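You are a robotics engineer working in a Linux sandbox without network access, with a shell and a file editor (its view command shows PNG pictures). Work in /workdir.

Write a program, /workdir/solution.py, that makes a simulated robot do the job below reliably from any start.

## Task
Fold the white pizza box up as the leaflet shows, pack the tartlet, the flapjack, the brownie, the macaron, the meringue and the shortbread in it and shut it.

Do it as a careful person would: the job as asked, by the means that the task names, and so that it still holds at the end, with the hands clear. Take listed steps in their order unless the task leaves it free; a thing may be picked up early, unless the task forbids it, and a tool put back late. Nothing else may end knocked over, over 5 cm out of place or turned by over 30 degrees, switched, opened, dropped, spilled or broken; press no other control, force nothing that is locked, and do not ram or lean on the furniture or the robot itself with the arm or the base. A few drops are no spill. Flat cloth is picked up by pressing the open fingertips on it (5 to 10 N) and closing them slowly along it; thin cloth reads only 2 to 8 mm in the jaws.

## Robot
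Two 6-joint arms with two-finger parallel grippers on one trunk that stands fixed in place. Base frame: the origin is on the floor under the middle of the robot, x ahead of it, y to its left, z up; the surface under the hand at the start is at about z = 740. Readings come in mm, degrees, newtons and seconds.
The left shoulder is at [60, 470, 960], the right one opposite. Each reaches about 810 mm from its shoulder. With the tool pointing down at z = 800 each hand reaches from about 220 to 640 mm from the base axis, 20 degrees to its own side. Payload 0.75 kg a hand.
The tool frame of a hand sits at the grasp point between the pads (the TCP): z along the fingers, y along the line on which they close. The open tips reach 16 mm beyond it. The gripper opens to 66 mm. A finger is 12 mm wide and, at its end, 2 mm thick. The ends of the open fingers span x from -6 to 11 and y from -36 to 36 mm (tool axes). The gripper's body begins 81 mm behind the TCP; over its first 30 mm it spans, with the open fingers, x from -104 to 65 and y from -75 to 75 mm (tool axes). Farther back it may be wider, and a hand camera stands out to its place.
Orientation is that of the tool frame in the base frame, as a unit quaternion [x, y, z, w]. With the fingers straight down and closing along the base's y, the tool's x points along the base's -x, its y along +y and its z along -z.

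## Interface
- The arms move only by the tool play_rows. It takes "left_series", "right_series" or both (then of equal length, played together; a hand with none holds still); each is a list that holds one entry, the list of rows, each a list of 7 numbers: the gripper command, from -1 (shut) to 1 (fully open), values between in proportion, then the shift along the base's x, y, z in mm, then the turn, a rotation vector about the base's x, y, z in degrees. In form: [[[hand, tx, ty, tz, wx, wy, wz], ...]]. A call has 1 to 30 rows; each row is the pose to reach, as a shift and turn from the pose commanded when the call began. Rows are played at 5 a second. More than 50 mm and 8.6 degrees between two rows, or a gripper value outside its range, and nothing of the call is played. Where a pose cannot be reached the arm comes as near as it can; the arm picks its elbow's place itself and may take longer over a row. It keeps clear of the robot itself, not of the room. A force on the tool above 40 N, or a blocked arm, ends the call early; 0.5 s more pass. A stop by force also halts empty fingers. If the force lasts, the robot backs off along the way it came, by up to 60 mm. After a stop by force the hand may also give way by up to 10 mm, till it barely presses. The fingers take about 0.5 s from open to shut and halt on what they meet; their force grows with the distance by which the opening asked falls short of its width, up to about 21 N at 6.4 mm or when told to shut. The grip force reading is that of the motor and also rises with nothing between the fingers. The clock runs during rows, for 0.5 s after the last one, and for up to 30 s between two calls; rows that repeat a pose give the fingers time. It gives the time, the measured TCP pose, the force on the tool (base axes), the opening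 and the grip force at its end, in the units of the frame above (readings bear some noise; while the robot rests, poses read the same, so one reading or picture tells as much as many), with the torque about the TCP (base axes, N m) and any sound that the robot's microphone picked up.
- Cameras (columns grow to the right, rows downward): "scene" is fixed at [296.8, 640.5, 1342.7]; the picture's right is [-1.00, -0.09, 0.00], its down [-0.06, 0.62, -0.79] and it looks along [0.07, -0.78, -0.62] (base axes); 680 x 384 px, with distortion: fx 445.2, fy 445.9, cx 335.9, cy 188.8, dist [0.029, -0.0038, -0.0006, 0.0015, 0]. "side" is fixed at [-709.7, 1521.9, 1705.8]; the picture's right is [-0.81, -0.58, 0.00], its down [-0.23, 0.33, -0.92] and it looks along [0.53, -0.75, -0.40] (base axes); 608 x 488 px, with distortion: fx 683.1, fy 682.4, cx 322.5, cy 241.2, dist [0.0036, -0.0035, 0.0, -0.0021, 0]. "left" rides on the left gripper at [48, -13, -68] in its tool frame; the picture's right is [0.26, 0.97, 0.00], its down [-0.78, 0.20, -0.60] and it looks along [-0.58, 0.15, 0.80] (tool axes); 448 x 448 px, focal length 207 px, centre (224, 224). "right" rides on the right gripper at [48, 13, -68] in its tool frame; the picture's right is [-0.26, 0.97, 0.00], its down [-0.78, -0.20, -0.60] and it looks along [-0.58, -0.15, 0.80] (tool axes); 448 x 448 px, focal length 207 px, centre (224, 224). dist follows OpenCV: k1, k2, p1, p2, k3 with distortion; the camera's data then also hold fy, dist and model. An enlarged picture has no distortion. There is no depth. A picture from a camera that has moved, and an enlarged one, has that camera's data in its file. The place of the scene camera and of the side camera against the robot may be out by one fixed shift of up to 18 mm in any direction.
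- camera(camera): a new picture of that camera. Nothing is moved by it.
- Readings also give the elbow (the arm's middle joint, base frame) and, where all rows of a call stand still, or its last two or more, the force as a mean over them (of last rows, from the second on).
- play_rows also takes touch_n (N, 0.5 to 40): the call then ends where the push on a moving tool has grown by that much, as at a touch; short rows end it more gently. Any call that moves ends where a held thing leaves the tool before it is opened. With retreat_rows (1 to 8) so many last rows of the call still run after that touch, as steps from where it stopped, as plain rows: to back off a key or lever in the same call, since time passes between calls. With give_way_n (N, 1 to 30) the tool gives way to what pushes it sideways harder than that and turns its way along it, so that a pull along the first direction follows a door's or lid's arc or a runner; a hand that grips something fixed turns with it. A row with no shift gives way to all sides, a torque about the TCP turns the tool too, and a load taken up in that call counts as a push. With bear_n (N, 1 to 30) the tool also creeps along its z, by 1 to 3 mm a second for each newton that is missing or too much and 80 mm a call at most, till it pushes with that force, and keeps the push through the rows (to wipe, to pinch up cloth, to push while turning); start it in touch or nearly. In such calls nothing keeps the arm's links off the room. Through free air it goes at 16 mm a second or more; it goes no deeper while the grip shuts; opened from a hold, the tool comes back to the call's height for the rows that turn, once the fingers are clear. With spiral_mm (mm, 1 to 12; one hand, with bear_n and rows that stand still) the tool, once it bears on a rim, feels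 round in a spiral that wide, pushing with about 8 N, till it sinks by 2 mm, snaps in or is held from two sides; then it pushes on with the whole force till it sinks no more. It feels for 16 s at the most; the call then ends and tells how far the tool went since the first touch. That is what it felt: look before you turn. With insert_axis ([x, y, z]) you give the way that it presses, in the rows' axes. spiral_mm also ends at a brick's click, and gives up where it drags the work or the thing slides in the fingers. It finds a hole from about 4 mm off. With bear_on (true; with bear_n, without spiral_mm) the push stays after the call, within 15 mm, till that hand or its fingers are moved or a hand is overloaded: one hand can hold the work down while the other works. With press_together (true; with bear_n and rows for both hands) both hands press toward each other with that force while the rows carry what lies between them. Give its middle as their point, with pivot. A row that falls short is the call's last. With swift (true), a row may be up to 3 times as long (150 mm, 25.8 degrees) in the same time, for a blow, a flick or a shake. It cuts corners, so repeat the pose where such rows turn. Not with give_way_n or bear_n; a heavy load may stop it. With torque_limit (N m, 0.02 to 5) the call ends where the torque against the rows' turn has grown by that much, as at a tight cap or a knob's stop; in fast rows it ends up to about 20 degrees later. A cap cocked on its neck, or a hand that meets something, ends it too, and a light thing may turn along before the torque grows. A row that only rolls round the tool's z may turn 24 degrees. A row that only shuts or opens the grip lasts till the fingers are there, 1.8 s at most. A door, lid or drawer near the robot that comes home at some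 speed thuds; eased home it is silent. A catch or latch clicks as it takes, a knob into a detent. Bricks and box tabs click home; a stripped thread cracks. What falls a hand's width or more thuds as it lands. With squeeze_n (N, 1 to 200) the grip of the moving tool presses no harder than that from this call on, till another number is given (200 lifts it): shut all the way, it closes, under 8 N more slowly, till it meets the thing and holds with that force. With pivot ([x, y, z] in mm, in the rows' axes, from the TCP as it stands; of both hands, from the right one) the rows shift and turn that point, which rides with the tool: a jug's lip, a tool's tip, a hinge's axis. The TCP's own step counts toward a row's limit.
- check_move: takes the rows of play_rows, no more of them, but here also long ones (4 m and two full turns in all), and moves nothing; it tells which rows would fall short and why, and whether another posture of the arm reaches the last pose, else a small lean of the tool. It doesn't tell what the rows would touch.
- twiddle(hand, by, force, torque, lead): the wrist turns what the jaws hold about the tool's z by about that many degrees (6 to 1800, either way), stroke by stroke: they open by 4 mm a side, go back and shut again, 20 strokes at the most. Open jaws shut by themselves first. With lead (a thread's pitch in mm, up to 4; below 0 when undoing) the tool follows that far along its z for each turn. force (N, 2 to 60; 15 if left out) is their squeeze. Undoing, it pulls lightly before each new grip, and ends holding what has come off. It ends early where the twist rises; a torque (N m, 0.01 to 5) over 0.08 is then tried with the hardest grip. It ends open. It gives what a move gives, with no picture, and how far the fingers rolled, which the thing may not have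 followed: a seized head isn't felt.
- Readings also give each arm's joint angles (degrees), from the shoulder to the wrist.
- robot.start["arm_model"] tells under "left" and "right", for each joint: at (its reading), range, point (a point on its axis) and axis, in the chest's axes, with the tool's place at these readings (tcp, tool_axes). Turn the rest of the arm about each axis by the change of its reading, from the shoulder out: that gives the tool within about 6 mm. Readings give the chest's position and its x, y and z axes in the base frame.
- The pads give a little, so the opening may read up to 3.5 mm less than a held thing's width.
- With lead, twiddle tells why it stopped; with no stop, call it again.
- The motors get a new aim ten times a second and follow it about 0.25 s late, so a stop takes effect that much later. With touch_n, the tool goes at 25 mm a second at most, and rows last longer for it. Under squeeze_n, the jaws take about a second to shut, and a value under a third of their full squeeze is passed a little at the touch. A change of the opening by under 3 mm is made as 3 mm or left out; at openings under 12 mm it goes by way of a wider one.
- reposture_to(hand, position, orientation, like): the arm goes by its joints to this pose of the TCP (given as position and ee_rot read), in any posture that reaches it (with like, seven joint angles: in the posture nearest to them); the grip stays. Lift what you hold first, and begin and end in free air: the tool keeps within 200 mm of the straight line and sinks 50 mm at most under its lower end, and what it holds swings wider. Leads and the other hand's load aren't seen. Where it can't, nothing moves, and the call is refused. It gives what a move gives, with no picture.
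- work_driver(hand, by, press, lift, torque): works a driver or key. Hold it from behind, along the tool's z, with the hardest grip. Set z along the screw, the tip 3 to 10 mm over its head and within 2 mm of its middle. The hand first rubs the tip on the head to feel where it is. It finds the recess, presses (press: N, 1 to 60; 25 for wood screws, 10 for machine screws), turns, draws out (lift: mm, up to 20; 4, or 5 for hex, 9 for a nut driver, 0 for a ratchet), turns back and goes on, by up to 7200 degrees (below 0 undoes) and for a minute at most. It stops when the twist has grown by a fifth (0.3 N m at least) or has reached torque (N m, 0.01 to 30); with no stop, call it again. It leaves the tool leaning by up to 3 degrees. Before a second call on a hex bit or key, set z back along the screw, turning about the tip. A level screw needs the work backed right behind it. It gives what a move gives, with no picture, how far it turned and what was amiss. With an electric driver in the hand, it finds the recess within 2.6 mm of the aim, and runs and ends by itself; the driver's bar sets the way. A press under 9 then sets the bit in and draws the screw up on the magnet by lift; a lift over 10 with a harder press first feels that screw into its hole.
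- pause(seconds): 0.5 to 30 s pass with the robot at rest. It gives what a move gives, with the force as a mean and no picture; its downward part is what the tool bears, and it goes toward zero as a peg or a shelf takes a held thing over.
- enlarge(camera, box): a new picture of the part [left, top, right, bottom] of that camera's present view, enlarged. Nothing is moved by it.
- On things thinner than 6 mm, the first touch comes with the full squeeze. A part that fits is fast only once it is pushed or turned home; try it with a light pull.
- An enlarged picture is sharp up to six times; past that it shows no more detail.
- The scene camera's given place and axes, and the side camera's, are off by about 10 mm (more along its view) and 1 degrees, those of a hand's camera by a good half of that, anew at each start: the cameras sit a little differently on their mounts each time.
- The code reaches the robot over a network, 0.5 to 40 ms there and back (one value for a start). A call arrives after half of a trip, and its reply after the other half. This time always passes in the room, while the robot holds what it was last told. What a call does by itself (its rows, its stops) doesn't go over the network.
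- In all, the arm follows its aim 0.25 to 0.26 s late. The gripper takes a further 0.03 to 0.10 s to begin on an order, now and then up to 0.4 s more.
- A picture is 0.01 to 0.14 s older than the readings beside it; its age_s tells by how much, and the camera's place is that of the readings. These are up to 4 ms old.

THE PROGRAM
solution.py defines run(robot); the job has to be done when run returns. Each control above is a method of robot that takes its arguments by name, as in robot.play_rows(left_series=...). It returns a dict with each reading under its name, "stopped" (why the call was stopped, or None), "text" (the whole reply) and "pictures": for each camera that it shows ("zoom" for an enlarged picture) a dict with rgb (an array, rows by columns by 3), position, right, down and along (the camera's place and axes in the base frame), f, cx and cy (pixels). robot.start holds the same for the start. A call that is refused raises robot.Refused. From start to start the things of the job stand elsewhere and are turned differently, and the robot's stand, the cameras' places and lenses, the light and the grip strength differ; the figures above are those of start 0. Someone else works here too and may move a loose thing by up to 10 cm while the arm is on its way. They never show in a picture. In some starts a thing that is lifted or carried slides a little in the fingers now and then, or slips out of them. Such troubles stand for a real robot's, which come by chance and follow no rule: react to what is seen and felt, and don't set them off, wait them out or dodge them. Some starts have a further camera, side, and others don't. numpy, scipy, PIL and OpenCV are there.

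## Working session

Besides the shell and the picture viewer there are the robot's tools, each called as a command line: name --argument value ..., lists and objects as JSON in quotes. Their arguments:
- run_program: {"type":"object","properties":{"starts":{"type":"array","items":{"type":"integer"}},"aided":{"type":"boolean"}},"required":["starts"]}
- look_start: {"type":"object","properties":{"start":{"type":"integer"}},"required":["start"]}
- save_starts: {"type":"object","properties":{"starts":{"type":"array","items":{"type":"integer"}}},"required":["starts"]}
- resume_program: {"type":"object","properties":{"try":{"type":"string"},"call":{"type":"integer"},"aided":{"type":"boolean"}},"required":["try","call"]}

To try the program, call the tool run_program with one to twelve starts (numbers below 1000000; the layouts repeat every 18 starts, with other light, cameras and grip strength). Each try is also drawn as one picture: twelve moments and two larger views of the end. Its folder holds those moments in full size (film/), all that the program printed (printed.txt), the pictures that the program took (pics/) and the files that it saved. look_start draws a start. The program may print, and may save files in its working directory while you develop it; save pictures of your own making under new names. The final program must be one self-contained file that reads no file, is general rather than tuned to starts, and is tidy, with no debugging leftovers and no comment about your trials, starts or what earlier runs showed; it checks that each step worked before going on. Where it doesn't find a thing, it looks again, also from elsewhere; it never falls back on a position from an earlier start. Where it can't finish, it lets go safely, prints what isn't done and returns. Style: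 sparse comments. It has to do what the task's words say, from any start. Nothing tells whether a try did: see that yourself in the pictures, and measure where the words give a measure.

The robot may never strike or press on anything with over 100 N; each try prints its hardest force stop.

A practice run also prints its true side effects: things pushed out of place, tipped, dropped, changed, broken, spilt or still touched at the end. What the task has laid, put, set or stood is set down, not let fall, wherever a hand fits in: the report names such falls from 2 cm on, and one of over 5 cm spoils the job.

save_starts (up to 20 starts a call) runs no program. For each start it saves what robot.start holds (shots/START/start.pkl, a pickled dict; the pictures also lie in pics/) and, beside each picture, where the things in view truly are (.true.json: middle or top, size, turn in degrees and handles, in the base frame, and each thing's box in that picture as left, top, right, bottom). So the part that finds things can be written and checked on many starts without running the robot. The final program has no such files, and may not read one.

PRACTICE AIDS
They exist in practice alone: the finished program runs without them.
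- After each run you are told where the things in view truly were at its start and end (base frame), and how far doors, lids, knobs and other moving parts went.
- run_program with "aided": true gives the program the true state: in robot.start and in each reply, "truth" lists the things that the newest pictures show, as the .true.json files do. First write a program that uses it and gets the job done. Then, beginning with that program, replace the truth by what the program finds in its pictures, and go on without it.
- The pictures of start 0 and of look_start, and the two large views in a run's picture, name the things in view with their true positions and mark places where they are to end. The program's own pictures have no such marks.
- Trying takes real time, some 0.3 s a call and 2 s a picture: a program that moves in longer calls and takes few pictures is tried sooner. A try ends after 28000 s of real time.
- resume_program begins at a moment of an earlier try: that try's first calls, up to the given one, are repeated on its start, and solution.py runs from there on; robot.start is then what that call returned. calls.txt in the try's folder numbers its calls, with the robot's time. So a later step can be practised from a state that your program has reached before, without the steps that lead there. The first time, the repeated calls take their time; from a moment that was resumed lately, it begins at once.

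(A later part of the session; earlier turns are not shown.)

run_program --starts '[90,91,92,95,96,97,99,100,101,102,105,107]' --aided true

```text
start 90: the program ran to its end; ended at 1323 s after 981 calls; force stops 0; side effects: none; picture: runs/092_start90/film.png
truly, at the start (base frame, mm): white pizza box middle [452.0, -228.0, 741.0], turned -175.0 degrees; tartlet middle [434.0, 248.0, 753.0], turned -114.0 degrees; white pizza box inside top [452.0, -230.0, 743.0], turned -175.0 degrees; flapjack middle [395.0, 176.0, 753.0], turned -30.0 degrees; brownie middle [510.0, 208.0, 754.0], turned -123.0 degrees; macaron middle [471.0, 135.0, 754.0], turned -111.0 degrees; meringue middle [586.0, 167.0, 754.0], turned -25.0 degrees; shortbread middle [547.0, 95.0, 752.0], turned -32.0 degrees; white pizza box right front ear middle [315.0, -108.0, 741.0], turned to -0.0 degrees (shut 90.0, open 0.0); white pizza box front wall middle [440.0, -98.0, 741.0], turned to -0.0 degrees (shut 90.0, open 0.0); white pizza box wall top middle [437.0, -70.0, 741.0], turned to 0.0 degrees (shut 90.0, open 0.0); white pizza box inner wall middle [435.0, -44.0, 741.0], turned to 0.0 degrees (shut 90.0, open 0.0); white pizza box right side middle [327.0, -240.0, 741.0], turned to 0.0 degrees (shut 90.0, open 0.0); white pizza box left front ear middle [564.0, -84.0, 741.0], turned to -0.0 degrees (shut 90.0, open 0.0); small baking tray middle [490.0, 171.0, 744.0], turned -118.0 degrees; white pizza box right back ear middle [339.0, -369.0, 741.0], turned to 0.0 degrees (shut 90.0, open 0.0)
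truly, at the end (base frame, mm): white pizza box middle [381.0, -124.0, 741.0], turned 157.0 degrees; tartlet middle [434.0, 248.0, 753.0], turned -114.0 degrees; white pizza box inside top [381.0, -126.0, 743.0], turned 157.0 degrees; flapjack middle [395.0, 176.0, 753.0], turned -30.0 degrees; brownie middle [510.0, 208.0, 754.0], turned -123.0 degrees; macaron middle [471.0, 135.0, 754.0], turned -111.0 degrees; meringue middle [586.0, 167.0, 754.0], turned -25.0 degrees; shortbread middle [547.0, 95.0, 752.0], turned -32.0 degrees; white pizza box inner wall middle [426.0, -20.0, 797.0], turned to 44.1 degrees (shut 90.0, open 0.0); white pizza box wall top middle [434.0, 1.0, 782.0], turned to 56.6 degrees (shut 90.0, open 0.0); white pizza box front wall middle [429.0, -12.0, 760.0], turned to 51.5 degrees (shut 90.0, open 0.0); white pizza box right front ear middle [354.0, 3.0, 768.0], turned to 83.7 degrees (shut 90.0, open 0.0); white pizza box left front ear middle [491.0, -55.0, 768.0], turned to 83.8 degrees (shut 90.0, open 0.0); white pizza box right side middle [286.0, -84.0, 766.0], turned to 85.4 degrees (shut 90.0, open 0.0); white pizza box left side middle [476.0, -165.0, 766.0], turned to 85.6 degrees (shut 90.0, open 0.0); white pizza box right back ear middle [269.0, -192.0, 768.0], turned to 83.7 degrees (shut 90.0, open 0.0)
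truly, parts that move: white pizza box right front ear turns from 90 (shut) to 0 (open) degrees: -0 at the start, -25.6 to 143.5 on the way, 83.7 at the end; white pizza box front wall turns from 90 (shut) to 0 (open) degrees: -0 at the start, -0 to 92 on the way, 51.5 at the end; white pizza box wall top turns from 90 (shut) to 0 (open) degrees: 0 at the start, -0.1 to 97.7 on the way, 56.6 at the end; white pizza box inner wall turns from 90 (shut) to 0 (open) degrees: 0 at the start, -1.6 to 76.3 on the way, 44.1 at the end; white pizza box right side turns from 90 (shut) to 0 (open) degrees: 0 at the start, 0 to 145.4 on the way, 85.4 at the end; white pizza box left front ear turns from 90 (shut) to 0 (open) degrees: -0 at the start, -19 to 139.7 on the way, 83.8 at the end; white pizza box right back ear turns from 90 (shut) to 0 (open) degrees: 0 at the start, -25.5 to 145.9 on the way, 83.7 at the end; white pizza box left side turns from 90 (shut) to 0 (open) degrees: 0 at the start, 0 to 144.7 on the way, 85.6 at the end
981 fold and latch the front wall py", line 2145, in fold_front
    Front(bench).fold()
    ~~~~~~~~~~~~~~~~~^^
  File "solution.py", line 1719, in fold
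    raise Failed('the front wall would not latch')
<run_path>.Failed: the front wall would not latch

start 91: the program ran to its end; ended at 1301 s after 952 calls; force stops 0; side effects: none; picture: runs/092_start91/film.png
truly, at the start (base frame, mm): white pizza box middle [383.0, -206.0, 741.0], turned 178.0 degrees; tartlet middle [324.0, 184.0, 753.0], turned -59.0 degrees; white pizza box inside top [383.0, -207.0, 743.0], turned 178.0 degrees; flapjack middle [361.0, 111.0, 753.0], turned 25.0 degrees; brownie middle [400.0, 223.0, 754.0], turned -68.0 degrees; macaron middle [438.0, 150.0, 754.0], turned -56.0 degrees; meringue middle [476.0, 263.0, 754.0], turned 30.0 degrees; shortbread middle [514.0, 190.0, 752.0], turned 23.0 degrees; white pizza box right front ear middle [263.0, -69.0, 741.0], turned to -0.0 degrees (shut 90.0, open 0.0); white pizza box front wall middle [388.0, -75.0, 741.0], turned to -0.0 degrees (shut 90.0, open 0.0); white pizza box wall top middle [389.0, -48.0, 741.0], turned to 0.0 degrees (shut 90.0, open 0.0); white pizza box inner wall middle [390.0, -21.0, 741.0], turned to 0.0 degrees (shut 90.0, open 0.0); white pizza box right side middle [258.0, -201.0, 741.0], turned to 0.0 degrees (shut 90.0, open 0.0); white pizza box left front ear middle [513.0, -78.0, 741.0], turned to -0.0 degrees (shut 90.0, open 0.0); small baking tray middle [419.0, 187.0, 744.0], turned -63.0 degrees; white pizza box right back ear middle [253.0, -331.0, 741.0], turned to 0.0 degrees (shut 90.0, open 0.0)
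truly, at the end (base frame, mm): white pizza box middle [380.0, -131.0, 741.0], turned 158.0 degrees; tartlet middle [324.0, 184.0, 753.0], turned -59.0 degrees; white pizza box inside top [380.0, -132.0, 743.0], turned 158.0 degrees; flapjack middle [361.0, 111.0, 753.0], turned 25.0 degrees; brownie middle [400.0, 223.0, 754.0], turned -68.0 degrees; macaron middle [438.0, 150.0, 754.0], turned -56.0 degrees; meringue middle [476.0, 263.0, 754.0], turned 30.0 degrees; shortbread middle [514.0, 190.0, 752.0], turned 23.0 degrees; white pizza box inner wall middle [423.0, -27.0, 793.0], turned to 55.0 degrees (shut 90.0, open 0.0); white pizza box wall top middle [431.0, -5.0, 782.0], turned to 55.3 degrees (shut 90.0, open 0.0); white pizza box front wall middle [426.0, -18.0, 760.0], turned to 51.2 degrees (shut 90.0, open 0.0); white pizza box right front ear middle [352.0, -6.0, 766.0], turned to 86.1 degrees (shut 90.0, open 0.0); white pizza box left front ear middle [490.0, -60.0, 768.0], turned to 83.1 degrees (shut 90.0, open 0.0); white pizza box right side middle [286.0, -92.0, 766.0], turned to 88.5 degrees (shut 90.0, open 0.0); white pizza box left side middle [476.0, -170.0, 766.0], turned to 84.8 degrees (shut 90.0, open 0.0); white pizza box right back ear middle [270.0, -200.0, 766.0], turned to 84.0 degrees (shut 90.0, open 0.0)
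truly, parts that move: white pizza box right front ear turns from 90 (shut) to 0 (open) degrees: -0 at the start, -34.1 to 141.2 on the way, 86.1 at the end; white pizza box front wall turns from 90 (shut) to 0 (open) degrees: -0 at the start, -0 to 91.3 on the way, 51.2 at the end; white pizza box wall top turns from 90 (shut) to 0 (open) degrees: 0 at the start, -0.1 to 97 on the way, 55.3 at the end; white pizza box inner wall turns from 90 (shut) to 0 (open) degrees: 0 at the start, 0 to 93.4 on the way, 55 at the end; white pizza box right side turns from 90 (shut) to 0 (open) degrees: 0 at the start, 0 to 150.1 on the way, 88.5 at the end; white pizza box left front ear turns from 90 (shut) to 0 (open) degrees: -0 at the start, -17.8 to 140.1 on the way, 83.1 at the end; white pizza box right back ear turns from 90 (shut) to 0 (open) degrees: 0 at the start, -34.6 to 146.5 on the way, 84 at the end; white pizza box left side turns from 90 (shut) to 0 (open) degrees: 0 at the start, 0 to 144.1 on the way, 84.8 at the end
952 fold and latch the front wall py", line 2145, in fold_front
    Front(bench).fold()
    ~~~~~~~~~~~~~~~~~^^
  File "solution.py", line 1719, in fold
    raise Failed('the front wall would not latch')
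<run_path>.Failed: the front wall would not latch

start 92: the program ran to its end; ended at 1430 s after 1052 calls; force stops 1, the hardest at 40 N; side effects: none; picture: runs/092_start92/film.png
truly, at the start (base frame, mm): white pizza box middle [505.0, -363.0, 741.0], turned 153.0 degrees; tartlet middle [656.0, 103.0, 753.0], turned 128.0 degrees; white pizza box inside top [504.0, -364.0, 743.0], turned 153.0 degrees; flapjack middle [610.0, 171.0, 753.0], turned -148.0 degrees; brownie middle [585.0, 54.0, 754.0], turned 119.0 degrees; macaron middle [539.0, 122.0, 754.0], turned 131.0 degrees; meringue middle [514.0, 6.0, 754.0], turned -143.0 degrees; shortbread middle [468.0, 74.0, 752.0], turned -150.0 degrees; white pizza box right front ear middle [452.0, -188.0, 741.0], turned to -0.0 degrees (shut 90.0, open 0.0); white pizza box right side middle [393.0, -306.0, 741.0], turned to 0.0 degrees (shut 90.0, open 0.0); white pizza box right back ear middle [335.0, -423.0, 741.0], turned to 0.0 degrees (shut 90.0, open 0.0); white pizza box front wall middle [564.0, -246.0, 741.0], turned to -0.0 degrees (shut 90.0, open 0.0); white pizza box wall top middle [576.0, -221.0, 741.0], turned to 0.0 degrees (shut 90.0, open 0.0); white pizza box inner wall middle [588.0, -197.0, 741.0], turned to 0.0 degrees (shut 90.0, open 0.0)
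truly, at the end (base frame, mm): white pizza box middle [372.0, -157.0, 741.0], turned 179.0 degrees; tartlet middle [654.0, 114.0, 753.0], turned 120.0 degrees; white pizza box inside top [372.0, -158.0, 743.0], turned 179.0 degrees; flapjack middle [619.0, 188.0, 753.0], turned -156.0 degrees; brownie middle [577.0, 77.0, 754.0], turned 111.0 degrees; macaron middle [541.0, 151.0, 754.0], turned 123.0 degrees; meringue middle [500.0, 39.0, 754.0], turned -151.0 degrees; shortbread middle [464.0, 113.0, 752.0], turned -158.0 degrees; white pizza box inner wall middle [375.0, -46.0, 792.0], turned to 57.3 degrees (shut 90.0, open 0.0); white pizza box wall top middle [375.0, -22.0, 783.0], turned to 56.5 degrees (shut 90.0, open 0.0); white pizza box front wall middle [375.0, -35.0, 761.0], turned to 52.1 degrees (shut 90.0, open 0.0); white pizza box right front ear middle [300.0, -50.0, 768.0], turned to 86.1 degrees (shut 90.0, open 0.0); white pizza box left front ear middle [448.0, -53.0, 767.0], turned to 85.8 degrees (shut 90.0, open 0.0); white pizza box right side middle [269.0, -154.0, 766.0], turned to 85.0 degrees (shut 90.0, open 0.0); white pizza box left side middle [475.0, -159.0, 766.0], turned to 88.0 degrees (shut 90.0, open 0.0); white pizza box right back ear middle [293.0, -262.0, 768.0], turned to 81.8 degrees (shut 90.0, open 0.0)
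truly, parts that move: white pizza box right front ear turns from 90 (shut) to 0 (open) degrees: -0 at the start, -20.3 to 147.8 on the way, 86.1 at the end; white pizza box right side turns from 90 (shut) to 0 (open) degrees: 0 at the start, 0 to 145.2 on the way, 85 at the end; white pizza box right back ear turns from 90 (shut) to 0 (open) degrees: 0 at the start, -20.7 to 142.9 on the way, 81.8 at the end; white pizza box front wall turns from 90 (shut) to 0 (open) degrees: -0 at the start, -0 to 90.9 on the way, 52.1 at the end; white pizza box wall top turns from 90 (shut) to 0 (open) degrees: 0 at the start, -0.1 to 98.3 on the way, 56.5 at the end; white pizza box inner wall turns from 90 (shut) to 0 (open) degrees: 0 at the start, -0.1 to 97.5 on the way, 57.3 at the end; white pizza box back wall turns from 90 (shut) to 0 (open) degrees: -0 at the start, -0.4 to 2.9 on the way, 0 at the end; white pizza box lid turns from 90 (shut) to 0 (open) degrees: 0 at the start, -0.2 to 0.2 on the way, 0.2 at the end
1052 fold and latch the front wall py", line 2145, in fold_front
    Front(bench).fold()
    ~~~~~~~~~~~~~~~~~^^
  File "solution.py", line 1719, in fold
    raise Failed('the front wall would not latch')
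<run_path>.Failed: the front wall would not latch

start 95: the program ran to its end; ended at 1602 s after 1121 calls; force stops 1, the hardest at 40 N; side effects: none; picture: runs/092_start95/film.png
truly, at the start (base frame, mm): white pizza box middle [308.0, -118.0, 741.0], turned -174.0 degrees; tartlet middle [437.0, 270.0, 753.0], turned -113.0 degrees; white pizza box inside top [308.0, -120.0, 743.0], turned -174.0 degrees; flapjack middle [400.0, 196.0, 753.0], turned -29.0 degrees; brownie middle [513.0, 231.0, 754.0], turned -122.0 degrees; macaron middle [476.0, 158.0, 754.0], turned -110.0 degrees; meringue middle [590.0, 192.0, 754.0], turned -24.0 degrees; shortbread middle [553.0, 119.0, 752.0], turned -31.0 degrees; white pizza box front wall middle [293.0, 12.0, 741.0], turned to -0.0 degrees (shut 90.0, open 0.0); white pizza box left front ear middle [418.0, 27.0, 741.0], turned to -0.0 degrees (shut 90.0, open 0.0); white pizza box wall top middle [290.0, 39.0, 741.0], turned to 0.0 degrees (shut 90.0, open 0.0); white pizza box left side middle [432.0, -104.0, 741.0], turned to 0.0 degrees (shut 90.0, open 0.0); white pizza box inner wall middle [287.0, 66.0, 741.0], turned to 0.0 degrees (shut 90.0, open 0.0); small baking tray middle [495.0, 194.0, 744.0], turned -117.0 degrees; white pizza box right front ear middle [168.0, -1.0, 741.0], turned to -0.0 degrees (shut 90.0, open 0.0); white pizza box right side middle [183.0, -132.0, 741.0], turned to 0.0 degrees (shut 90.0, open 0.0)
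truly, at the end (base frame, mm): white pizza box middle [319.0, -7.0, 741.0], turned -177.0 degrees; tartlet middle [367.0, -23.0, 752.0], turned 148.0 degrees; white pizza box inside top [319.0, -9.0, 743.0], turned -177.0 degrees; flapjack middle [303.0, -59.0, 752.0], turned -88.0 degrees; brownie middle [271.0, 47.0, 753.0], turned -179.0 degrees; macaron middle [357.0, 50.0, 753.0], turned -167.0 degrees; meringue middle [270.0, 3.0, 753.0], turned -95.0 degrees; shortbread middle [319.0, 9.0, 751.0], turned -88.0 degrees; white pizza box wall top middle [314.0, 96.0, 790.0], turned to 78.1 degrees (shut 90.0, open 0.0); white pizza box front wall middle [314.0, 100.0, 766.0], turned to 89.5 degrees (shut 90.0, open 0.0); white pizza box inner wall middle [315.0, 93.0, 767.0], turned to 100.8 degrees (shut 90.0, open 0.0); white pizza box left front ear middle [387.0, 100.0, 766.0], turned to 89.6 degrees (shut 90.0, open 0.0); white pizza box lid flap middle [315.0, 88.0, 763.0], turned to 85.4 degrees (shut 90.0, open 0.0); small baking tray middle [495.0, 194.0, 744.0], turned -117.0 degrees; white pizza box lid middle [320.0, -14.0, 786.0], turned to 94.3 degrees (shut 90.0, open 0.0); box leaflet middle [623.0, -274.0, 873.0], turned -90.0 degrees
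truly, parts that move: white pizza box front wall turns from 90 (shut) to 0 (open) degrees: -0 at the start, -0.1 to 91.6 on the way, 89.5 at the end; white pizza box left front ear turns from 90 (shut) to 0 (open) degrees: -0 at the start, -17.9 to 139.4 on the way, 89.6 at the end; white pizza box wall top turns from 90 (shut) to 0 (open) degrees: 0 at the start, -0.1 to 80.6 on the way, 78.1 at the end; white pizza box left side turns from 90 (shut) to 0 (open) degrees: 0 at the start, 0 to 144.3 on the way, 88.7 at the end; white pizza box inner wall turns from 90 (shut) to 0 (open) degrees: 0 at the start, -0.7 to 123.4 on the way, 100.8 at the end; white pizza box right front ear turns from 90 (shut) to 0 (open) degrees: -0 at the start, -16 to 140 on the way, 89.6 at the end; white pizza box right side turns from 90 (shut) to 0 (open) degrees: 0 at the start, 0 to 143.3 on the way, 88.7 at the end; white pizza box back wall turns from 90 (shut) to 0 (open) degrees: -0 at the start, -0.5 to 90.5 on the way, 87.5 at the end
#1121 end {'front': 89.5, 'ffea': 89.6, 'rim': 78.1, 'fwa': 88.7, 'inner': 100.8, 'nfea': 89.6, 'nwa': 88.7, 'back': 87.5, 'nbea': 89.6, 'lid': 94.3, 'fbea': 89.6, 'nwi': 95.3, 'fwi': 96.4, 'flap': 85.4}

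start 96: the program ran to its end; ended at 1536 s after 1112 calls; force stops 2, the hardest at 40 N; side effects: none; picture: runs/092_start96/film.png
truly, at the start (base frame, mm): white pizza box middle [337.0, -252.0, 741.0], turned -171.0 degrees; tartlet middle [569.0, 24.0, 753.0], turned 81.0 degrees; white pizza box inside top [338.0, -254.0, 743.0], turned -171.0 degrees; flapjack middle [587.0, 104.0, 753.0], turned 165.0 degrees; brownie middle [485.0, 43.0, 754.0], turned 72.0 degrees; macaron middle [503.0, 123.0, 754.0], turned 84.0 degrees; meringue middle [401.0, 62.0, 754.0], turned 170.0 degrees; shortbread middle [419.0, 142.0, 752.0], turned 163.0 degrees; white pizza box front wall middle [317.0, -123.0, 741.0], turned to -0.0 degrees (shut 90.0, open 0.0); white pizza box left front ear middle [441.0, -102.0, 741.0], turned to -0.0 degrees (shut 90.0, open 0.0); white pizza box wall top middle [313.0, -96.0, 741.0], turned to 0.0 degrees (shut 90.0, open 0.0); white pizza box left side middle [461.0, -233.0, 741.0], turned to 0.0 degrees (shut 90.0, open 0.0); white pizza box inner wall middle [309.0, -69.0, 741.0], turned to 0.0 degrees (shut 90.0, open 0.0); white pizza box right front ear middle [193.0, -140.0, 741.0], turned to -0.0 degrees (shut 90.0, open 0.0); white pizza box right side middle [213.0, -271.0, 741.0], turned to 0.0 degrees (shut 90.0, open 0.0); white pizza box back wall middle [357.0, -381.0, 741.0], turned to -0.0 degrees (shut 90.0, open 0.0)
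truly, at the end (base frame, mm): white pizza box middle [371.0, -153.0, 741.0], turned 167.0 degrees; tartlet middle [569.0, 24.0, 753.0], turned 81.0 degrees; white pizza box inside top [371.0, -154.0, 743.0], turned 167.0 degrees; flapjack middle [587.0, 104.0, 753.0], turned 165.0 degrees; brownie middle [485.0, 43.0, 754.0], turned 72.0 degrees; macaron middle [503.0, 123.0, 754.0], turned 84.0 degrees; meringue middle [401.0, 62.0, 754.0], turned 170.0 degrees; shortbread middle [419.0, 142.0, 752.0], turned 163.0 degrees; white pizza box inner wall middle [396.0, -44.0, 794.0], turned to 52.4 degrees (shut 90.0, open 0.0); white pizza box wall top middle [401.0, -21.0, 783.0], turned to 56.5 degrees (shut 90.0, open 0.0); white pizza box front wall middle [398.0, -34.0, 761.0], turned to 51.9 degrees (shut 90.0, open 0.0); white pizza box right front ear middle [323.0, -34.0, 766.0], turned to 86.2 degrees (shut 90.0, open 0.0); white pizza box left front ear middle [466.0, -66.0, 767.0], turned to 85.2 degrees (shut 90.0, open 0.0); white pizza box right side middle [271.0, -130.0, 766.0], turned to 88.6 degrees (shut 90.0, open 0.0); white pizza box left side middle [471.0, -175.0, 766.0], turned to 87.2 degrees (shut 90.0, open 0.0); small baking tray middle [494.0, 83.0, 744.0], turned 77.0 degrees
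truly, parts that move: white pizza box front wall turns from 90 (shut) to 0 (open) degrees: -0 at the start, -0 to 90.8 on the way, 51.9 at the end; white pizza box left front ear turns from 90 (shut) to 0 (open) degrees: -0 at the start, -26 to 141.7 on the way, 85.2 at the end; white pizza box wall top turns from 90 (shut) to 0 (open) degrees: 0 at the start, -0.1 to 97.5 on the way, 56.5 at the end; white pizza box left side turns from 90 (shut) to 0 (open) degrees: 0 at the start, 0 to 147.3 on the way, 87.2 at the end; white pizza box inner wall turns from 90 (shut) to 0 (open) degrees: 0 at the start, 0 to 89.5 on the way, 52.4 at the end; white pizza box right front ear turns from 90 (shut) to 0 (open) degrees: -0 at the start, -33.7 to 142.8 on the way, 86.2 at the end; white pizza box right side turns from 90 (shut) to 0 (open) degrees: 0 at the start, 0 to 149.9 on the way, 88.6 at the end; white pizza box back wall turns from 90 (shut) to 0 (open) degrees: -0 at the start, -0.5 to 2.8 on the way, 0 at the end
1112 fold and latch the front wall py", line 2145, in fold_front
    Front(bench).fold()
    ~~~~~~~~~~~~~~~~~^^
  File "solution.py", line 1719, in fold
    raise Failed('the front wall would not latch')
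<run_path>.Failed: the front wall would not latch

start 97: the program ran to its end; ended at 523 s after 440 calls; force stops 17, the hardest at 49 N; side effects: none; picture: runs/092_start97/film.png
truly, at the start (base frame, mm): white pizza box middle [376.0, -209.0, 741.0], turned -160.0 degrees; tartlet middle [419.0, 268.0, 753.0], turned -154.0 degrees; white pizza box inside top [377.0, -210.0, 743.0], turned -160.0 degrees; flapjack middle [343.0, 237.0, 753.0], turned -70.0 degrees; brownie middle [452.0, 188.0, 754.0], turned -163.0 degrees; macaron middle [376.0, 157.0, 754.0], turned -151.0 degrees; meringue middle [484.0, 109.0, 754.0], turned -65.0 degrees; shortbread middle [409.0, 78.0, 752.0], turned -72.0 degrees; white pizza box front wall middle [332.0, -86.0, 741.0], turned to -0.0 degrees (shut 90.0, open 0.0); white pizza box wall top middle [323.0, -60.0, 741.0], turned to -0.0 degrees (shut 90.0, open 0.0); white pizza box inner wall middle [314.0, -35.0, 741.0], turned to -0.0 degrees (shut 90.0, open 0.0); small baking tray middle [414.0, 173.0, 744.0], turned -158.0 degrees; white pizza box left front ear middle [450.0, -42.0, 741.0], turned to 0.0 degrees (shut 90.0, open 0.0); white pizza box right front ear middle [214.0, -126.0, 742.0], turned to -0.0 degrees (shut 90.0, open 0.0); white pizza box left side middle [495.0, -166.0, 741.0], turned to 0.0 degrees (shut 90.0, open 0.0); white pizza box right side middle [258.0, -251.0, 741.0], turned to -0.0 degrees (shut 90.0, open 0.0)
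truly, at the end (base frame, mm): white pizza box middle [426.0, -236.0, 741.0], turned -174.0 degrees; tartlet middle [419.0, 268.0, 753.0], turned -154.0 degrees; white pizza box inside top [426.0, -238.0, 743.0], turned -174.0 degrees; flapjack middle [343.0, 237.0, 753.0], turned -70.0 degrees; brownie middle [452.0, 188.0, 754.0], turned -163.0 degrees; macaron middle [376.0, 157.0, 754.0], turned -151.0 degrees; meringue middle [484.0, 109.0, 754.0], turned -65.0 degrees; shortbread middle [409.0, 78.0, 752.0], turned -72.0 degrees; white pizza box right side middle [308.0, -250.0, 759.0], turned to 45.8 degrees (shut 90.0, open 0.0); white pizza box right front ear middle [294.0, -118.0, 759.0], turned to 0.0 degrees (shut 90.0, open 0.0); white pizza box right back ear middle [323.0, -379.0, 759.0], turned to 0.2 degrees (shut 90.0, open 0.0); white pizza box front wall middle [412.0, -107.0, 742.0], turned to 0.4 degrees (shut 90.0, open 0.0); white pizza box back wall middle [441.0, -366.0, 742.0], turned to 0.0 degrees (shut 90.0, open 0.0); white pizza box wall top middle [408.0, -79.0, 742.0], turned to -0.0 degrees (shut 90.0, open 0.0); white pizza box left side middle [551.0, -222.0, 742.0], turned to 0.4 degrees (shut 90.0, open 0.0); white pizza box inner wall middle [405.0, -53.0, 742.0], turned to -0.0 degrees (shut 90.0, open 0.0)
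truly, parts that move: white pizza box front wall turns from 90 (shut) to 0 (open) degrees: -0 at the start, -0 to 0.5 on the way, 0.4 at the end; white pizza box wall top turns from 90 (shut) to 0 (open) degrees: -0 at the start, -0 to -0 on the way, -0 at the end; white pizza box inner wall turns from 90 (shut) to 0 (open) degrees: -0 at the start, -0 to -0 on the way, -0 at the end; white pizza box left front ear turns from 90 (shut) to 0 (open) degrees: 0 at the start, 0 to 0.3 on the way, 0.3 at the end; white pizza box right front ear turns from 90 (shut) to 0 (open) degrees: -0 at the start, -0 to -0 on the way, 0 at the end; white pizza box left side turns from 90 (shut) to 0 (open) degrees: 0 at the start, 0 to 0.4 on the way, 0.4 at the end; white pizza box right side turns from 90 (shut) to 0 (open) degrees: -0 at the start, -0 to 86.9 on the way, 45.8 at the end; white pizza box back wall turns from 90 (shut) to 0 (open) degrees: 0 at the start, -0.1 to 0.3 on the way, 0 at the end
440 raise the side walls d(needs_of(flaps) or wishes)
    ~~~~~~~~~^^^^^^^^^^^^^^^^^^^^^^^^^^^
  File "solution.py", line 1489, in fold
    raise Failed(f'the {name} would not stay folded')
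<run_path>.Failed: the near wall would not stay folded

start 99: the program ran to its end; ended at 1337 s after 995 calls; force stops 1, the hardest at 40 N; side effects: none; picture: runs/092_start99/film.png
truly, at the start (base frame, mm): white pizza box middle [438.0, -298.0, 741.0], turned -166.0 degrees; tartlet middle [529.0, 70.0, 753.0], turned 108.0 degrees; white pizza box inside top [438.0, -299.0, 743.0], turned -166.0 degrees; flapjack middle [510.0, 149.0, 753.0], turned -168.0 degrees; brownie middle [446.0, 49.0, 754.0], turned 99.0 degrees; macaron middle [426.0, 128.0, 754.0], turned 111.0 degrees; meringue middle [363.0, 28.0, 754.0], turned -163.0 degrees; shortbread middle [343.0, 108.0, 752.0], turned -170.0 degrees; white pizza box front wall middle [406.0, -171.0, 741.0], turned to -0.0 degrees (shut 90.0, open 0.0); white pizza box wall top middle [400.0, -144.0, 741.0], turned to 0.0 degrees (shut 90.0, open 0.0); white pizza box inner wall middle [393.0, -118.0, 741.0], turned to 0.0 degrees (shut 90.0, open 0.0); white pizza box right front ear middle [284.0, -199.0, 741.0], turned to -0.0 degrees (shut 90.0, open 0.0); white pizza box right side middle [316.0, -328.0, 741.0], turned to 0.0 degrees (shut 90.0, open 0.0); white pizza box left front ear middle [528.0, -139.0, 741.0], turned to -0.0 degrees (shut 90.0, open 0.0); small baking tray middle [436.0, 89.0, 744.0], turned 104.0 degrees; white pizza box left side middle [560.0, -268.0, 741.0], turned to 0.0 degrees (shut 90.0, open 0.0)
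truly, at the end (base frame, mm): white pizza box middle [393.0, -158.0, 741.0], turned -168.0 degrees; tartlet middle [529.0, 70.0, 753.0], turned 108.0 degrees; white pizza box inside top [393.0, -160.0, 743.0], turned -168.0 degrees; flapjack middle [510.0, 149.0, 753.0], turned -168.0 degrees; brownie middle [446.0, 49.0, 754.0], turned 99.0 degrees; macaron middle [426.0, 128.0, 754.0], turned 111.0 degrees; meringue middle [363.0, 28.0, 754.0], turned -163.0 degrees; shortbread middle [343.0, 108.0, 752.0], turned -170.0 degrees; white pizza box inner wall middle [370.0, -48.0, 791.0], turned to 60.8 degrees (shut 90.0, open 0.0); white pizza box wall top middle [365.0, -25.0, 782.0], turned to 53.7 degrees (shut 90.0, open 0.0); white pizza box front wall middle [368.0, -39.0, 760.0], turned to 51.2 degrees (shut 90.0, open 0.0); white pizza box right front ear middle [298.0, -69.0, 768.0], turned to 83.9 degrees (shut 90.0, open 0.0); white pizza box left front ear middle [444.0, -39.0, 768.0], turned to 83.9 degrees (shut 90.0, open 0.0); white pizza box right side middle [292.0, -179.0, 766.0], turned to 85.7 degrees (shut 90.0, open 0.0); white pizza box left side middle [494.0, -137.0, 766.0], turned to 85.7 degrees (shut 90.0, open 0.0); small baking tray middle [436.0, 89.0, 744.0], turned 104.0 degrees
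truly, parts that move: white pizza box front wall turns from 90 (shut) to 0 (open) degrees: -0 at the start, -0 to 91.2 on the way, 51.2 at the end; white pizza box wall top turns from 90 (shut) to 0 (open) degrees: 0 at the start, -0.1 to 97.7 on the way, 53.7 at the end; white pizza box inner wall turns from 90 (shut) to 0 (open) degrees: 0 at the start, 0 to 102.8 on the way, 60.8 at the end; white pizza box right front ear turns from 90 (shut) to 0 (open) degrees: -0 at the start, -26.2 to 139.4 on the way, 83.9 at the end; white pizza box right side turns from 90 (shut) to 0 (open) degrees: 0 at the start, 0 to 145.8 on the way, 85.7 at the end; white pizza box left front ear turns from 90 (shut) to 0 (open) degrees: -0 at the start, -19.1 to 140.7 on the way, 83.9 at the end; white pizza box left side turns from 90 (shut) to 0 (open) degrees: 0 at the start, 0 to 144.7 on the way, 85.7 at the end; white pizza box back wall turns from 90 (shut) to 0 (open) degrees: -0 at the start, -0.5 to 2.7 on the way, 0 at the end
995 fold and latch the front wall py", line 2145, in fold_front
    Front(bench).fold()
    ~~~~~~~~~~~~~~~~~^^
  File "solution.py", line 1719, in fold
    raise Failed('the front wall would not latch')
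<run_path>.Failed: the front wall would not latch

start 100: the program ran to its end; ended at 557 s after 423 calls; force stops 0; side effects: none; picture: runs/092_start100/film.png
truly, at the start (base frame, mm): white pizza box middle [267.0, -233.0, 741.0], turned 173.0 degrees; tartlet middle [441.0, -21.0, 753.0], turned 27.0 degrees; white pizza box inside top [267.0, -234.0, 743.0], turned 173.0 degrees; flapjack middle [516.0, 12.0, 753.0], turned 111.0 degrees; brownie middle [407.0, 58.0, 754.0], turned 18.0 degrees; macaron middle [483.0, 91.0, 754.0], turned 30.0 degrees; meringue middle [374.0, 138.0, 754.0], turned 116.0 degrees; shortbread middle [449.0, 170.0, 752.0], turned 109.0 degrees; white pizza box front wall middle [283.0, -103.0, 741.0], turned to -0.0 degrees (shut 90.0, open 0.0); white pizza box left front ear middle [408.0, -117.0, 741.0], turned to -0.0 degrees (shut 90.0, open 0.0); white pizza box wall top middle [287.0, -76.0, 741.0], turned to 0.0 degrees (shut 90.0, open 0.0); white pizza box inner wall middle [290.0, -49.0, 741.0], turned to 0.0 degrees (shut 90.0, open 0.0); small baking tray middle [445.0, 75.0, 744.0], turned 23.0 degrees; white pizza box left side middle [392.0, -249.0, 741.0], turned to 0.0 degrees (shut 90.0, open 0.0); white pizza box right front ear middle [159.0, -85.0, 741.0], turned to -0.0 degrees (shut 90.0, open 0.0); white pizza box right side middle [142.0, -217.0, 741.0], turned to 0.0 degrees (shut 90.0, open 0.0)
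truly, at the end (base frame, mm): white pizza box middle [373.0, -329.0, 741.0], turned 174.0 degrees; tartlet middle [441.0, -21.0, 753.0], turned 27.0 degrees; white pizza box inside top [373.0, -331.0, 743.0], turned 174.0 degrees; flapjack middle [516.0, 12.0, 753.0], turned 111.0 degrees; brownie middle [407.0, 58.0, 754.0], turned 18.0 degrees; macaron middle [483.0, 91.0, 754.0], turned 30.0 degrees; meringue middle [374.0, 138.0, 754.0], turned 116.0 degrees; shortbread middle [449.0, 170.0, 752.0], turned 109.0 degrees; white pizza box left side middle [476.0, -340.0, 766.0], turned to 84.7 degrees (shut 90.0, open 0.0); white pizza box right side middle [248.0, -316.0, 742.0], turned to 0.3 degrees (shut 90.0, open 0.0); white pizza box front wall middle [387.0, -199.0, 742.0], turned to 0.2 degrees (shut 90.0, open 0.0); white pizza box back wall middle [359.0, -459.0, 742.0], turned to 0.0 degrees (shut 90.0, open 0.0); white pizza box wall top middle [390.0, -172.0, 742.0], turned to -0.1 degrees (shut 90.0, open 0.0); white pizza box left front ear middle [493.0, -209.0, 765.0], turned to -5.3 degrees (shut 90.0, open 0.0); white pizza box right front ear middle [263.0, -184.0, 742.0], turned to 0.3 degrees (shut 90.0, open 0.0); white pizza box left back ear middle [465.0, -470.0, 765.0], turned to -5.6 degrees (shut 90.0, open 0.0)
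truly, parts that move: white pizza box front wall turns from 90 (shut) to 0 (open) degrees: -0 at the start, -0 to 0.5 on the way, 0.2 at the end; white pizza box left front ear turns from 90 (shut) to 0 (open) degrees: -0 at the start, -19.3 to 0.2 on the way, -5.3 at the end; white pizza box wall top turns from 90 (shut) to 0 (open) degrees: 0 at the start, -0.1 to 0 on the way, -0.1 at the end; white pizza box inner wall turns from 90 (shut) to 0 (open) degrees: 0 at the start, 0 to 0 on the way, -0 at the end; white pizza box left side turns from 90 (shut) to 0 (open) degrees: 0 at the start, 0 to 144.9 on the way, 84.7 at the end; white pizza box right front ear turns from 90 (shut) to 0 (open) degrees: -0 at the start, -0 to 0.3 on the way, 0.3 at the end; white pizza box right side turns from 90 (shut) to 0 (open) degrees: 0 at the start, 0 to 0.3 on the way, 0.3 at the end; white pizza box back wall turns from 90 (shut) to 0 (open) degrees: -0 at the start, -0.1 to 1.7 on the way, 0 at the end
423 raise the side walls d(needs_of(flaps) or wishes)
    ~~~~~~~~~^^^^^^^^^^^^^^^^^^^^^^^^^^^
  File "solution.py", line 1489, in fold
    raise Failed(f'the {name} would not stay folded')
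<run_path>.Failed: the near wall would not stay folded

start 101: the program ran to its end; ended at 1223 s after 917 calls; force stops 0; side effects: none; picture: runs/092_start101/film.png
truly, at the start (base frame, mm): white pizza box middle [422.0, -127.0, 741.0], turned -170.0 degrees; tartlet middle [344.0, 218.0, 753.0], turned -16.0 degrees; white pizza box inside top [422.0, -129.0, 743.0], turned -170.0 degrees; flapjack middle [421.0, 189.0, 753.0], turned 68.0 degrees; brownie middle [375.0, 299.0, 754.0], turned -25.0 degrees; macaron middle [451.0, 270.0, 754.0], turned -13.0 degrees; meringue middle [405.0, 379.0, 754.0], turned 73.0 degrees; shortbread middle [481.0, 350.0, 752.0], turned 66.0 degrees; white pizza box front wall middle [400.0, 2.0, 741.0], turned to -0.0 degrees (shut 90.0, open 0.0); white pizza box right front ear middle [276.0, -18.0, 741.0], turned to -0.0 degrees (shut 90.0, open 0.0); small baking tray middle [413.0, 284.0, 744.0], turned -20.0 degrees; white pizza box wall top middle [395.0, 29.0, 741.0], turned to 0.0 degrees (shut 90.0, open 0.0); white pizza box right side middle [298.0, -148.0, 741.0], turned to 0.0 degrees (shut 90.0, open 0.0); white pizza box inner wall middle [391.0, 55.0, 741.0], turned to 0.0 degrees (shut 90.0, open 0.0); white pizza box left front ear middle [524.0, 24.0, 741.0], turned to -0.0 degrees (shut 90.0, open 0.0); white pizza box left side middle [546.0, -106.0, 741.0], turned to 0.0 degrees (shut 90.0, open 0.0)
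truly, at the end (base frame, mm): white pizza box middle [404.0, -117.0, 741.0], turned 158.0 degrees; tartlet middle [344.0, 218.0, 753.0], turned -16.0 degrees; white pizza box inside top [403.0, -119.0, 743.0], turned 158.0 degrees; flapjack middle [421.0, 189.0, 753.0], turned 68.0 degrees; brownie middle [375.0, 299.0, 754.0], turned -25.0 degrees; macaron middle [451.0, 270.0, 754.0], turned -13.0 degrees; meringue middle [405.0, 379.0, 754.0], turned 73.0 degrees; shortbread middle [481.0, 350.0, 752.0], turned 66.0 degrees; white pizza box inner wall middle [445.0, -13.0, 793.0], turned to 55.8 degrees (shut 90.0, open 0.0); white pizza box wall top middle [454.0, 9.0, 783.0], turned to 54.2 degrees (shut 90.0, open 0.0); white pizza box front wall middle [449.0, -4.0, 760.0], turned to 51.6 degrees (shut 90.0, open 0.0); white pizza box right front ear middle [374.0, 8.0, 768.0], turned to 85.8 degrees (shut 90.0, open 0.0); white pizza box left front ear middle [512.0, -46.0, 768.0], turned to 84.0 degrees (shut 90.0, open 0.0); white pizza box right side middle [308.0, -79.0, 766.0], turned to 85.4 degrees (shut 90.0, open 0.0); white pizza box left side middle [500.0, -155.0, 766.0], turned to 85.8 degrees (shut 90.0, open 0.0); white pizza box right back ear middle [293.0, -188.0, 768.0], turned to 82.5 degrees (shut 90.0, open 0.0)
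truly, parts that move: white pizza box front wall turns from 90 (shut) to 0 (open) degrees: -0 at the start, -0 to 91.6 on the way, 51.6 at the end; white pizza box right front ear turns from 90 (shut) to 0 (open) degrees: -0 at the start, -22.7 to 147.4 on the way, 85.8 at the end; white pizza box wall top turns from 90 (shut) to 0 (open) degrees: 0 at the start, -0.1 to 97.6 on the way, 54.2 at the end; white pizza box right side turns from 90 (shut) to 0 (open) degrees: 0 at the start, 0 to 146.2 on the way, 85.4 at the end; white pizza box inner wall turns from 90 (shut) to 0 (open) degrees: 0 at the start, -1.6 to 95 on the way, 55.8 at the end; white pizza box left front ear turns from 90 (shut) to 0 (open) degrees: -0 at the start, -18.9 to 140.5 on the way, 84 at the end; white pizza box left side turns from 90 (shut) to 0 (open) degrees: 0 at the start, 0 to 144.6 on the way, 85.8 at the end; white pizza box right back ear turns from 90 (shut) to 0 (open) degrees: 0 at the start, -23 to 144.1 on the way, 82.5 at the end
917 fold and latch the front wall py", line 2145, in fold_front
    Front(bench).fold()
    ~~~~~~~~~~~~~~~~~^^
  File "solution.py", line 1719, in fold
    raise Failed('the front wall would not latch')
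<run_path>.Failed: the front wall would not latch

start 102: the program ran to its end; ended at 1291 s after 950 calls; force stops 0; side effects: none; picture: runs/092_start102/film.png
truly, at the start (base frame, mm): white pizza box middle [354.0, -193.0, 741.0], turned 177.0 degrees; tartlet middle [574.0, 237.0, 753.0], turned 171.0 degrees; white pizza box inside top [354.0, -195.0, 743.0], turned 177.0 degrees; flapjack middle [494.0, 256.0, 753.0], turned -105.0 degrees; brownie middle [555.0, 154.0, 754.0], turned 162.0 degrees; macaron middle [475.0, 172.0, 754.0], turned 174.0 degrees; meringue middle [536.0, 70.0, 754.0], turned -100.0 degrees; shortbread middle [456.0, 88.0, 752.0], turned -107.0 degrees; small baking tray middle [515.0, 163.0, 744.0], turned 167.0 degrees; white pizza box front wall middle [361.0, -62.0, 741.0], turned to -0.0 degrees (shut 90.0, open 0.0); white pizza box wall top middle [362.0, -35.0, 741.0], turned to 0.0 degrees (shut 90.0, open 0.0); white pizza box inner wall middle [364.0, -8.0, 741.0], turned to 0.0 degrees (shut 90.0, open 0.0); white pizza box right front ear middle [236.0, -54.0, 741.0], turned to -0.0 degrees (shut 90.0, open 0.0); white pizza box left front ear middle [486.0, -67.0, 741.0], turned to -0.0 degrees (shut 90.0, open 0.0); white pizza box right side middle [229.0, -186.0, 741.0], turned to 0.0 degrees (shut 90.0, open 0.0); white pizza box left side middle [480.0, -200.0, 741.0], turned to 0.0 degrees (shut 90.0, open 0.0)
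truly, at the end (base frame, mm): white pizza box middle [352.0, -75.0, 741.0], turned 155.0 degrees; tartlet middle [574.0, 237.0, 753.0], turned 171.0 degrees; white pizza box inside top [351.0, -77.0, 743.0], turned 155.0 degrees; flapjack middle [494.0, 256.0, 753.0], turned -105.0 degrees; brownie middle [555.0, 154.0, 754.0], turned 162.0 degrees; macaron middle [475.0, 172.0, 754.0], turned 174.0 degrees; meringue middle [536.0, 70.0, 754.0], turned -100.0 degrees; shortbread middle [456.0, 88.0, 752.0], turned -107.0 degrees; white pizza box inner wall middle [399.0, 28.0, 796.0], turned to 46.0 degrees (shut 90.0, open 0.0); white pizza box wall top middle [409.0, 48.0, 783.0], turned to 56.0 degrees (shut 90.0, open 0.0); white pizza box front wall middle [403.0, 35.0, 760.0], turned to 51.6 degrees (shut 90.0, open 0.0); white pizza box right front ear middle [330.0, 51.0, 766.0], turned to 86.8 degrees (shut 90.0, open 0.0); white pizza box left front ear middle [463.0, -10.0, 767.0], turned to 85.1 degrees (shut 90.0, open 0.0); white pizza box right side middle [259.0, -32.0, 766.0], turned to 89.3 degrees (shut 90.0, open 0.0); white pizza box left side middle [445.0, -118.0, 766.0], turned to 87.2 degrees (shut 90.0, open 0.0); small baking tray middle [515.0, 163.0, 744.0], turned 167.0 degrees
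truly, parts that move: white pizza box front wall turns from 90 (shut) to 0 (open) degrees: -0 at the start, -0 to 90.7 on the way, 51.6 at the end; white pizza box wall top turns from 90 (shut) to 0 (open) degrees: 0 at the start, -0.1 to 97.7 on the way, 56 at the end; white pizza box inner wall turns from 90 (shut) to 0 (open) degrees: 0 at the start, -1.6 to 79.1 on the way, 46 at the end; white pizza box right front ear turns from 90 (shut) to 0 (open) degrees: -0 at the start, -45.6 to 142.5 on the way, 86.8 at the end; white pizza box left front ear turns from 90 (shut) to 0 (open) degrees: -0 at the start, -26.1 to 140.3 on the way, 85.1 at the end; white pizza box right side turns from 90 (shut) to 0 (open) degrees: 0 at the start, 0 to 153.2 on the way, 89.3 at the end; white pizza box left side turns from 90 (shut) to 0 (open) degrees: 0 at the start, 0 to 147.3 on the way, 87.2 at the end; white pizza box back wall turns from 90 (shut) to 0 (open) degrees: -0 at the start, -0.3 to 2.7 on the way, 0 at the end
950 fold and latch the front wall py", line 2145, in fold_front
    Front(bench).fold()
    ~~~~~~~~~~~~~~~~~^^
  File "solution.py", line 1719, in fold
    raise Failed('the front wall would not latch')
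<run_path>.Failed: the front wall would not latch

start 105: the program ran to its end; ended at 1332 s after 982 calls; force stops 4, the hardest at 46 N; side effects: none; picture: runs/092_start105/film.png
truly, at the start (base frame, mm): white pizza box middle [341.0, -197.0, 741.0], turned 168.0 degrees; tartlet middle [547.0, 245.0, 753.0], turned -173.0 degrees; white pizza box inside top [341.0, -199.0, 743.0], turned 168.0 degrees; flapjack middle [465.0, 241.0, 753.0], turned -89.0 degrees; brownie middle [551.0, 159.0, 754.0], turned 178.0 degrees; macaron middle [469.0, 156.0, 754.0], turned -170.0 degrees; meringue middle [555.0, 73.0, 754.0], turned -84.0 degrees; shortbread middle [473.0, 70.0, 752.0], turned -91.0 degrees; white pizza box front wall middle [368.0, -70.0, 741.0], turned to -0.0 degrees (shut 90.0, open 0.0); white pizza box wall top middle [374.0, -43.0, 741.0], turned to 0.0 degrees (shut 90.0, open 0.0); white pizza box inner wall middle [380.0, -16.0, 741.0], turned to 0.0 degrees (shut 90.0, open 0.0); white pizza box right front ear middle [246.0, -42.0, 741.0], turned to -0.0 degrees (shut 90.0, open 0.0); white pizza box right side middle [218.0, -171.0, 741.0], turned to 0.0 degrees (shut 90.0, open 0.0); small baking tray middle [510.0, 157.0, 744.0], turned -177.0 degrees; white pizza box left front ear middle [491.0, -94.0, 741.0], turned to -0.0 degrees (shut 90.0, open 0.0); white pizza box left side middle [464.0, -224.0, 741.0], turned to 0.0 degrees (shut 90.0, open 0.0)
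truly, at the end (base frame, mm): white pizza box middle [384.0, -123.0, 741.0], turned 157.0 degrees; tartlet middle [547.0, 245.0, 753.0], turned -173.0 degrees; white pizza box inside top [384.0, -125.0, 743.0], turned 157.0 degrees; flapjack middle [465.0, 241.0, 753.0], turned -89.0 degrees; brownie middle [551.0, 159.0, 754.0], turned 178.0 degrees; macaron middle [469.0, 156.0, 754.0], turned -170.0 degrees; meringue middle [555.0, 73.0, 754.0], turned -84.0 degrees; shortbread middle [473.0, 70.0, 752.0], turned -91.0 degrees; white pizza box inner wall middle [429.0, -19.0, 796.0], turned to 47.1 degrees (shut 90.0, open 0.0); white pizza box wall top middle [438.0, 1.0, 782.0], turned to 56.1 degrees (shut 90.0, open 0.0); white pizza box front wall middle [433.0, -11.0, 760.0], turned to 51.5 degrees (shut 90.0, open 0.0); white pizza box right front ear middle [359.0, 2.0, 766.0], turned to 86.6 degrees (shut 90.0, open 0.0); white pizza box left front ear middle [495.0, -55.0, 768.0], turned to 82.9 degrees (shut 90.0, open 0.0); white pizza box right side middle [291.0, -83.0, 766.0], turned to 89.0 degrees (shut 90.0, open 0.0); white pizza box left side middle [479.0, -164.0, 766.0], turned to 84.4 degrees (shut 90.0, open 0.0); white pizza box right back ear middle [273.0, -191.0, 766.0], turned to 83.0 degrees (shut 90.0, open 0.0)
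truly, parts that move: white pizza box front wall turns from 90 (shut) to 0 (open) degrees: -0 at the start, -0 to 90.8 on the way, 51.5 at the end; white pizza box wall top turns from 90 (shut) to 0 (open) degrees: 0 at the start, -0.1 to 97.8 on the way, 56.1 at the end; white pizza box inner wall turns from 90 (shut) to 0 (open) degrees: 0 at the start, -1.6 to 80.9 on the way, 47.1 at the end; white pizza box right front ear turns from 90 (shut) to 0 (open) degrees: -0 at the start, -41.8 to 148 on the way, 86.6 at the end; white pizza box right side turns from 90 (shut) to 0 (open) degrees: 0 at the start, 0 to 152.2 on the way, 89 at the end; white pizza box left front ear turns from 90 (shut) to 0 (open) degrees: -0 at the start, -17.5 to 139.4 on the way, 82.9 at the end; white pizza box left side turns from 90 (shut) to 0 (open) degrees: 0 at the start, 0 to 144 on the way, 84.4 at the end; white pizza box back wall turns from 90 (shut) to 0 (open) degrees: -0 at the start, -0.3 to 2.8 on the way, -0 at the end
982 fold and latch the front wall py", line 2145, in fold_front
    Front(bench).fold()
    ~~~~~~~~~~~~~~~~~^^
  File "solution.py", line 1719, in fold
    raise Failed('the front wall would not latch')
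<run_path>.Failed: the front wall would not latch

start 107: the program ran to its end; ended at 162 s after 132 calls; force stops 0; side effects: tb box right dust is still touched; tb box left dust is still touched; picture: runs/092_start107/film.png
truly, at the start (base frame, mm): white pizza box middle [414.0, -131.0, 741.0], turned 170.0 degrees; tartlet middle [579.0, 134.0, 753.0], turned 46.0 degrees; white pizza box inside top [414.0, -133.0, 743.0], turned 170.0 degrees; flapjack middle [639.0, 190.0, 753.0], turned 130.0 degrees; brownie middle [521.0, 198.0, 754.0], turned 37.0 degrees; macaron middle [581.0, 253.0, 754.0], turned 49.0 degrees; meringue middle [463.0, 262.0, 754.0], turned 135.0 degrees; shortbread middle [524.0, 317.0, 752.0], turned 128.0 degrees; white pizza box right side middle [291.0, -109.0, 741.0], turned to 0.0 degrees (shut 90.0, open 0.0); white pizza box right front ear middle [315.0, 22.0, 741.0], turned to -0.0 degrees (shut 90.0, open 0.0); white pizza box right back ear middle [267.0, -237.0, 741.0], turned to 0.0 degrees (shut 90.0, open 0.0); white pizza box front wall middle [438.0, -3.0, 741.0], turned to -0.0 degrees (shut 90.0, open 0.0); small baking tray middle [551.0, 226.0, 744.0], turned 42.0 degrees; white pizza box wall top middle [443.0, 24.0, 741.0], turned to 0.0 degrees (shut 90.0, open 0.0); white pizza box inner wall middle [447.0, 51.0, 741.0], turned to 0.0 degrees (shut 90.0, open 0.0); white pizza box back wall middle [391.0, -260.0, 741.0], turned to -0.0 degrees (shut 90.0, open 0.0)
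truly, at the end (base frame, mm): white pizza box middle [408.0, -267.0, 819.0], turned 95.0 degrees; tartlet middle [579.0, 134.0, 753.0], turned 46.0 degrees; white pizza box inside top [407.0, -267.0, 821.0], turned 95.0 degrees; flapjack middle [639.0, 190.0, 753.0], turned 130.0 degrees; brownie middle [521.0, 198.0, 754.0], turned 37.0 degrees; macaron middle [581.0, 253.0, 754.0], turned 49.0 degrees; meringue middle [463.0, 262.0, 754.0], turned 135.0 degrees; shortbread middle [524.0, 317.0, 752.0], turned 128.0 degrees; white pizza box right back ear middle [281.0, -154.0, 850.0], turned to -0.0 degrees (shut 90.0, open 0.0); white pizza box right side middle [405.0, -153.0, 812.0], turned to 64.0 degrees (shut 90.0, open 0.0); white pizza box back wall middle [283.0, -269.0, 854.0], turned to -11.8 degrees (shut 90.0, open 0.0); white pizza box left back ear middle [293.0, -391.0, 882.0], turned to -15.0 degrees (shut 90.0, open 0.0); white pizza box lid middle [159.0, -276.0, 872.0], turned to 3.2 degrees (shut 90.0, open 0.0); white pizza box right lid wing middle [146.0, -164.0, 844.0], turned to 0.9 degrees (shut 90.0, open 0.0); white pizza box left side middle [419.0, -389.0, 850.0], turned to -1.3 degrees (shut 90.0, open 0.0); white pizza box right front ear middle [531.0, -152.0, 772.0], turned to -0.4 degrees (shut 90.0, open 0.0)
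truly, parts that move: white pizza box right side turns from 90 (shut) to 0 (open) degrees: 0 at the start, 0 to 129.5 on the way, 64 at the end; white pizza box right front ear turns from 90 (shut) to 0 (open) degrees: -0 at the start, -0.4 to -0 on the way, -0.4 at the end; white pizza box right back ear turns from 90 (shut) to 0 (open) degrees: 0 at the start, 0 to 0 on the way, -0 at the end; white pizza box front wall turns from 90 (shut) to 0 (open) degrees: -0 at the start, -0 to 2.1 on the way, 2.1 at the end; white pizza box wall top turns from 90 (shut) to 0 (open) degrees: 0 at the start, 0 to 2.6 on the way, 2.6 at the end; white pizza box inner wall turns from 90 (shut) to 0 (open) degrees: 0 at the start, 0 to 2.5 on the way, 2.5 at the end; white pizza box back wall turns from 90 (shut) to 0 (open) degrees: -0 at the start, -33.1 to 0.1 on the way, -11.8 at the end; white pizza box left side turns from 90 (shut) to 0 (open) degrees: 0 at the start, -1.4 to 0.1 on the way, -1.3 at the end
132 raise the side walls tion.py", line 1486, in fold
    bench.sight(self.hand)
    ~~~~~~~~~~~^^^^^^^^^^^
  File "solution.py", line 1246, in sight
    raise Failed('the box was lost from sight')
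<run_path>.Failed: the box was lost from sight
```

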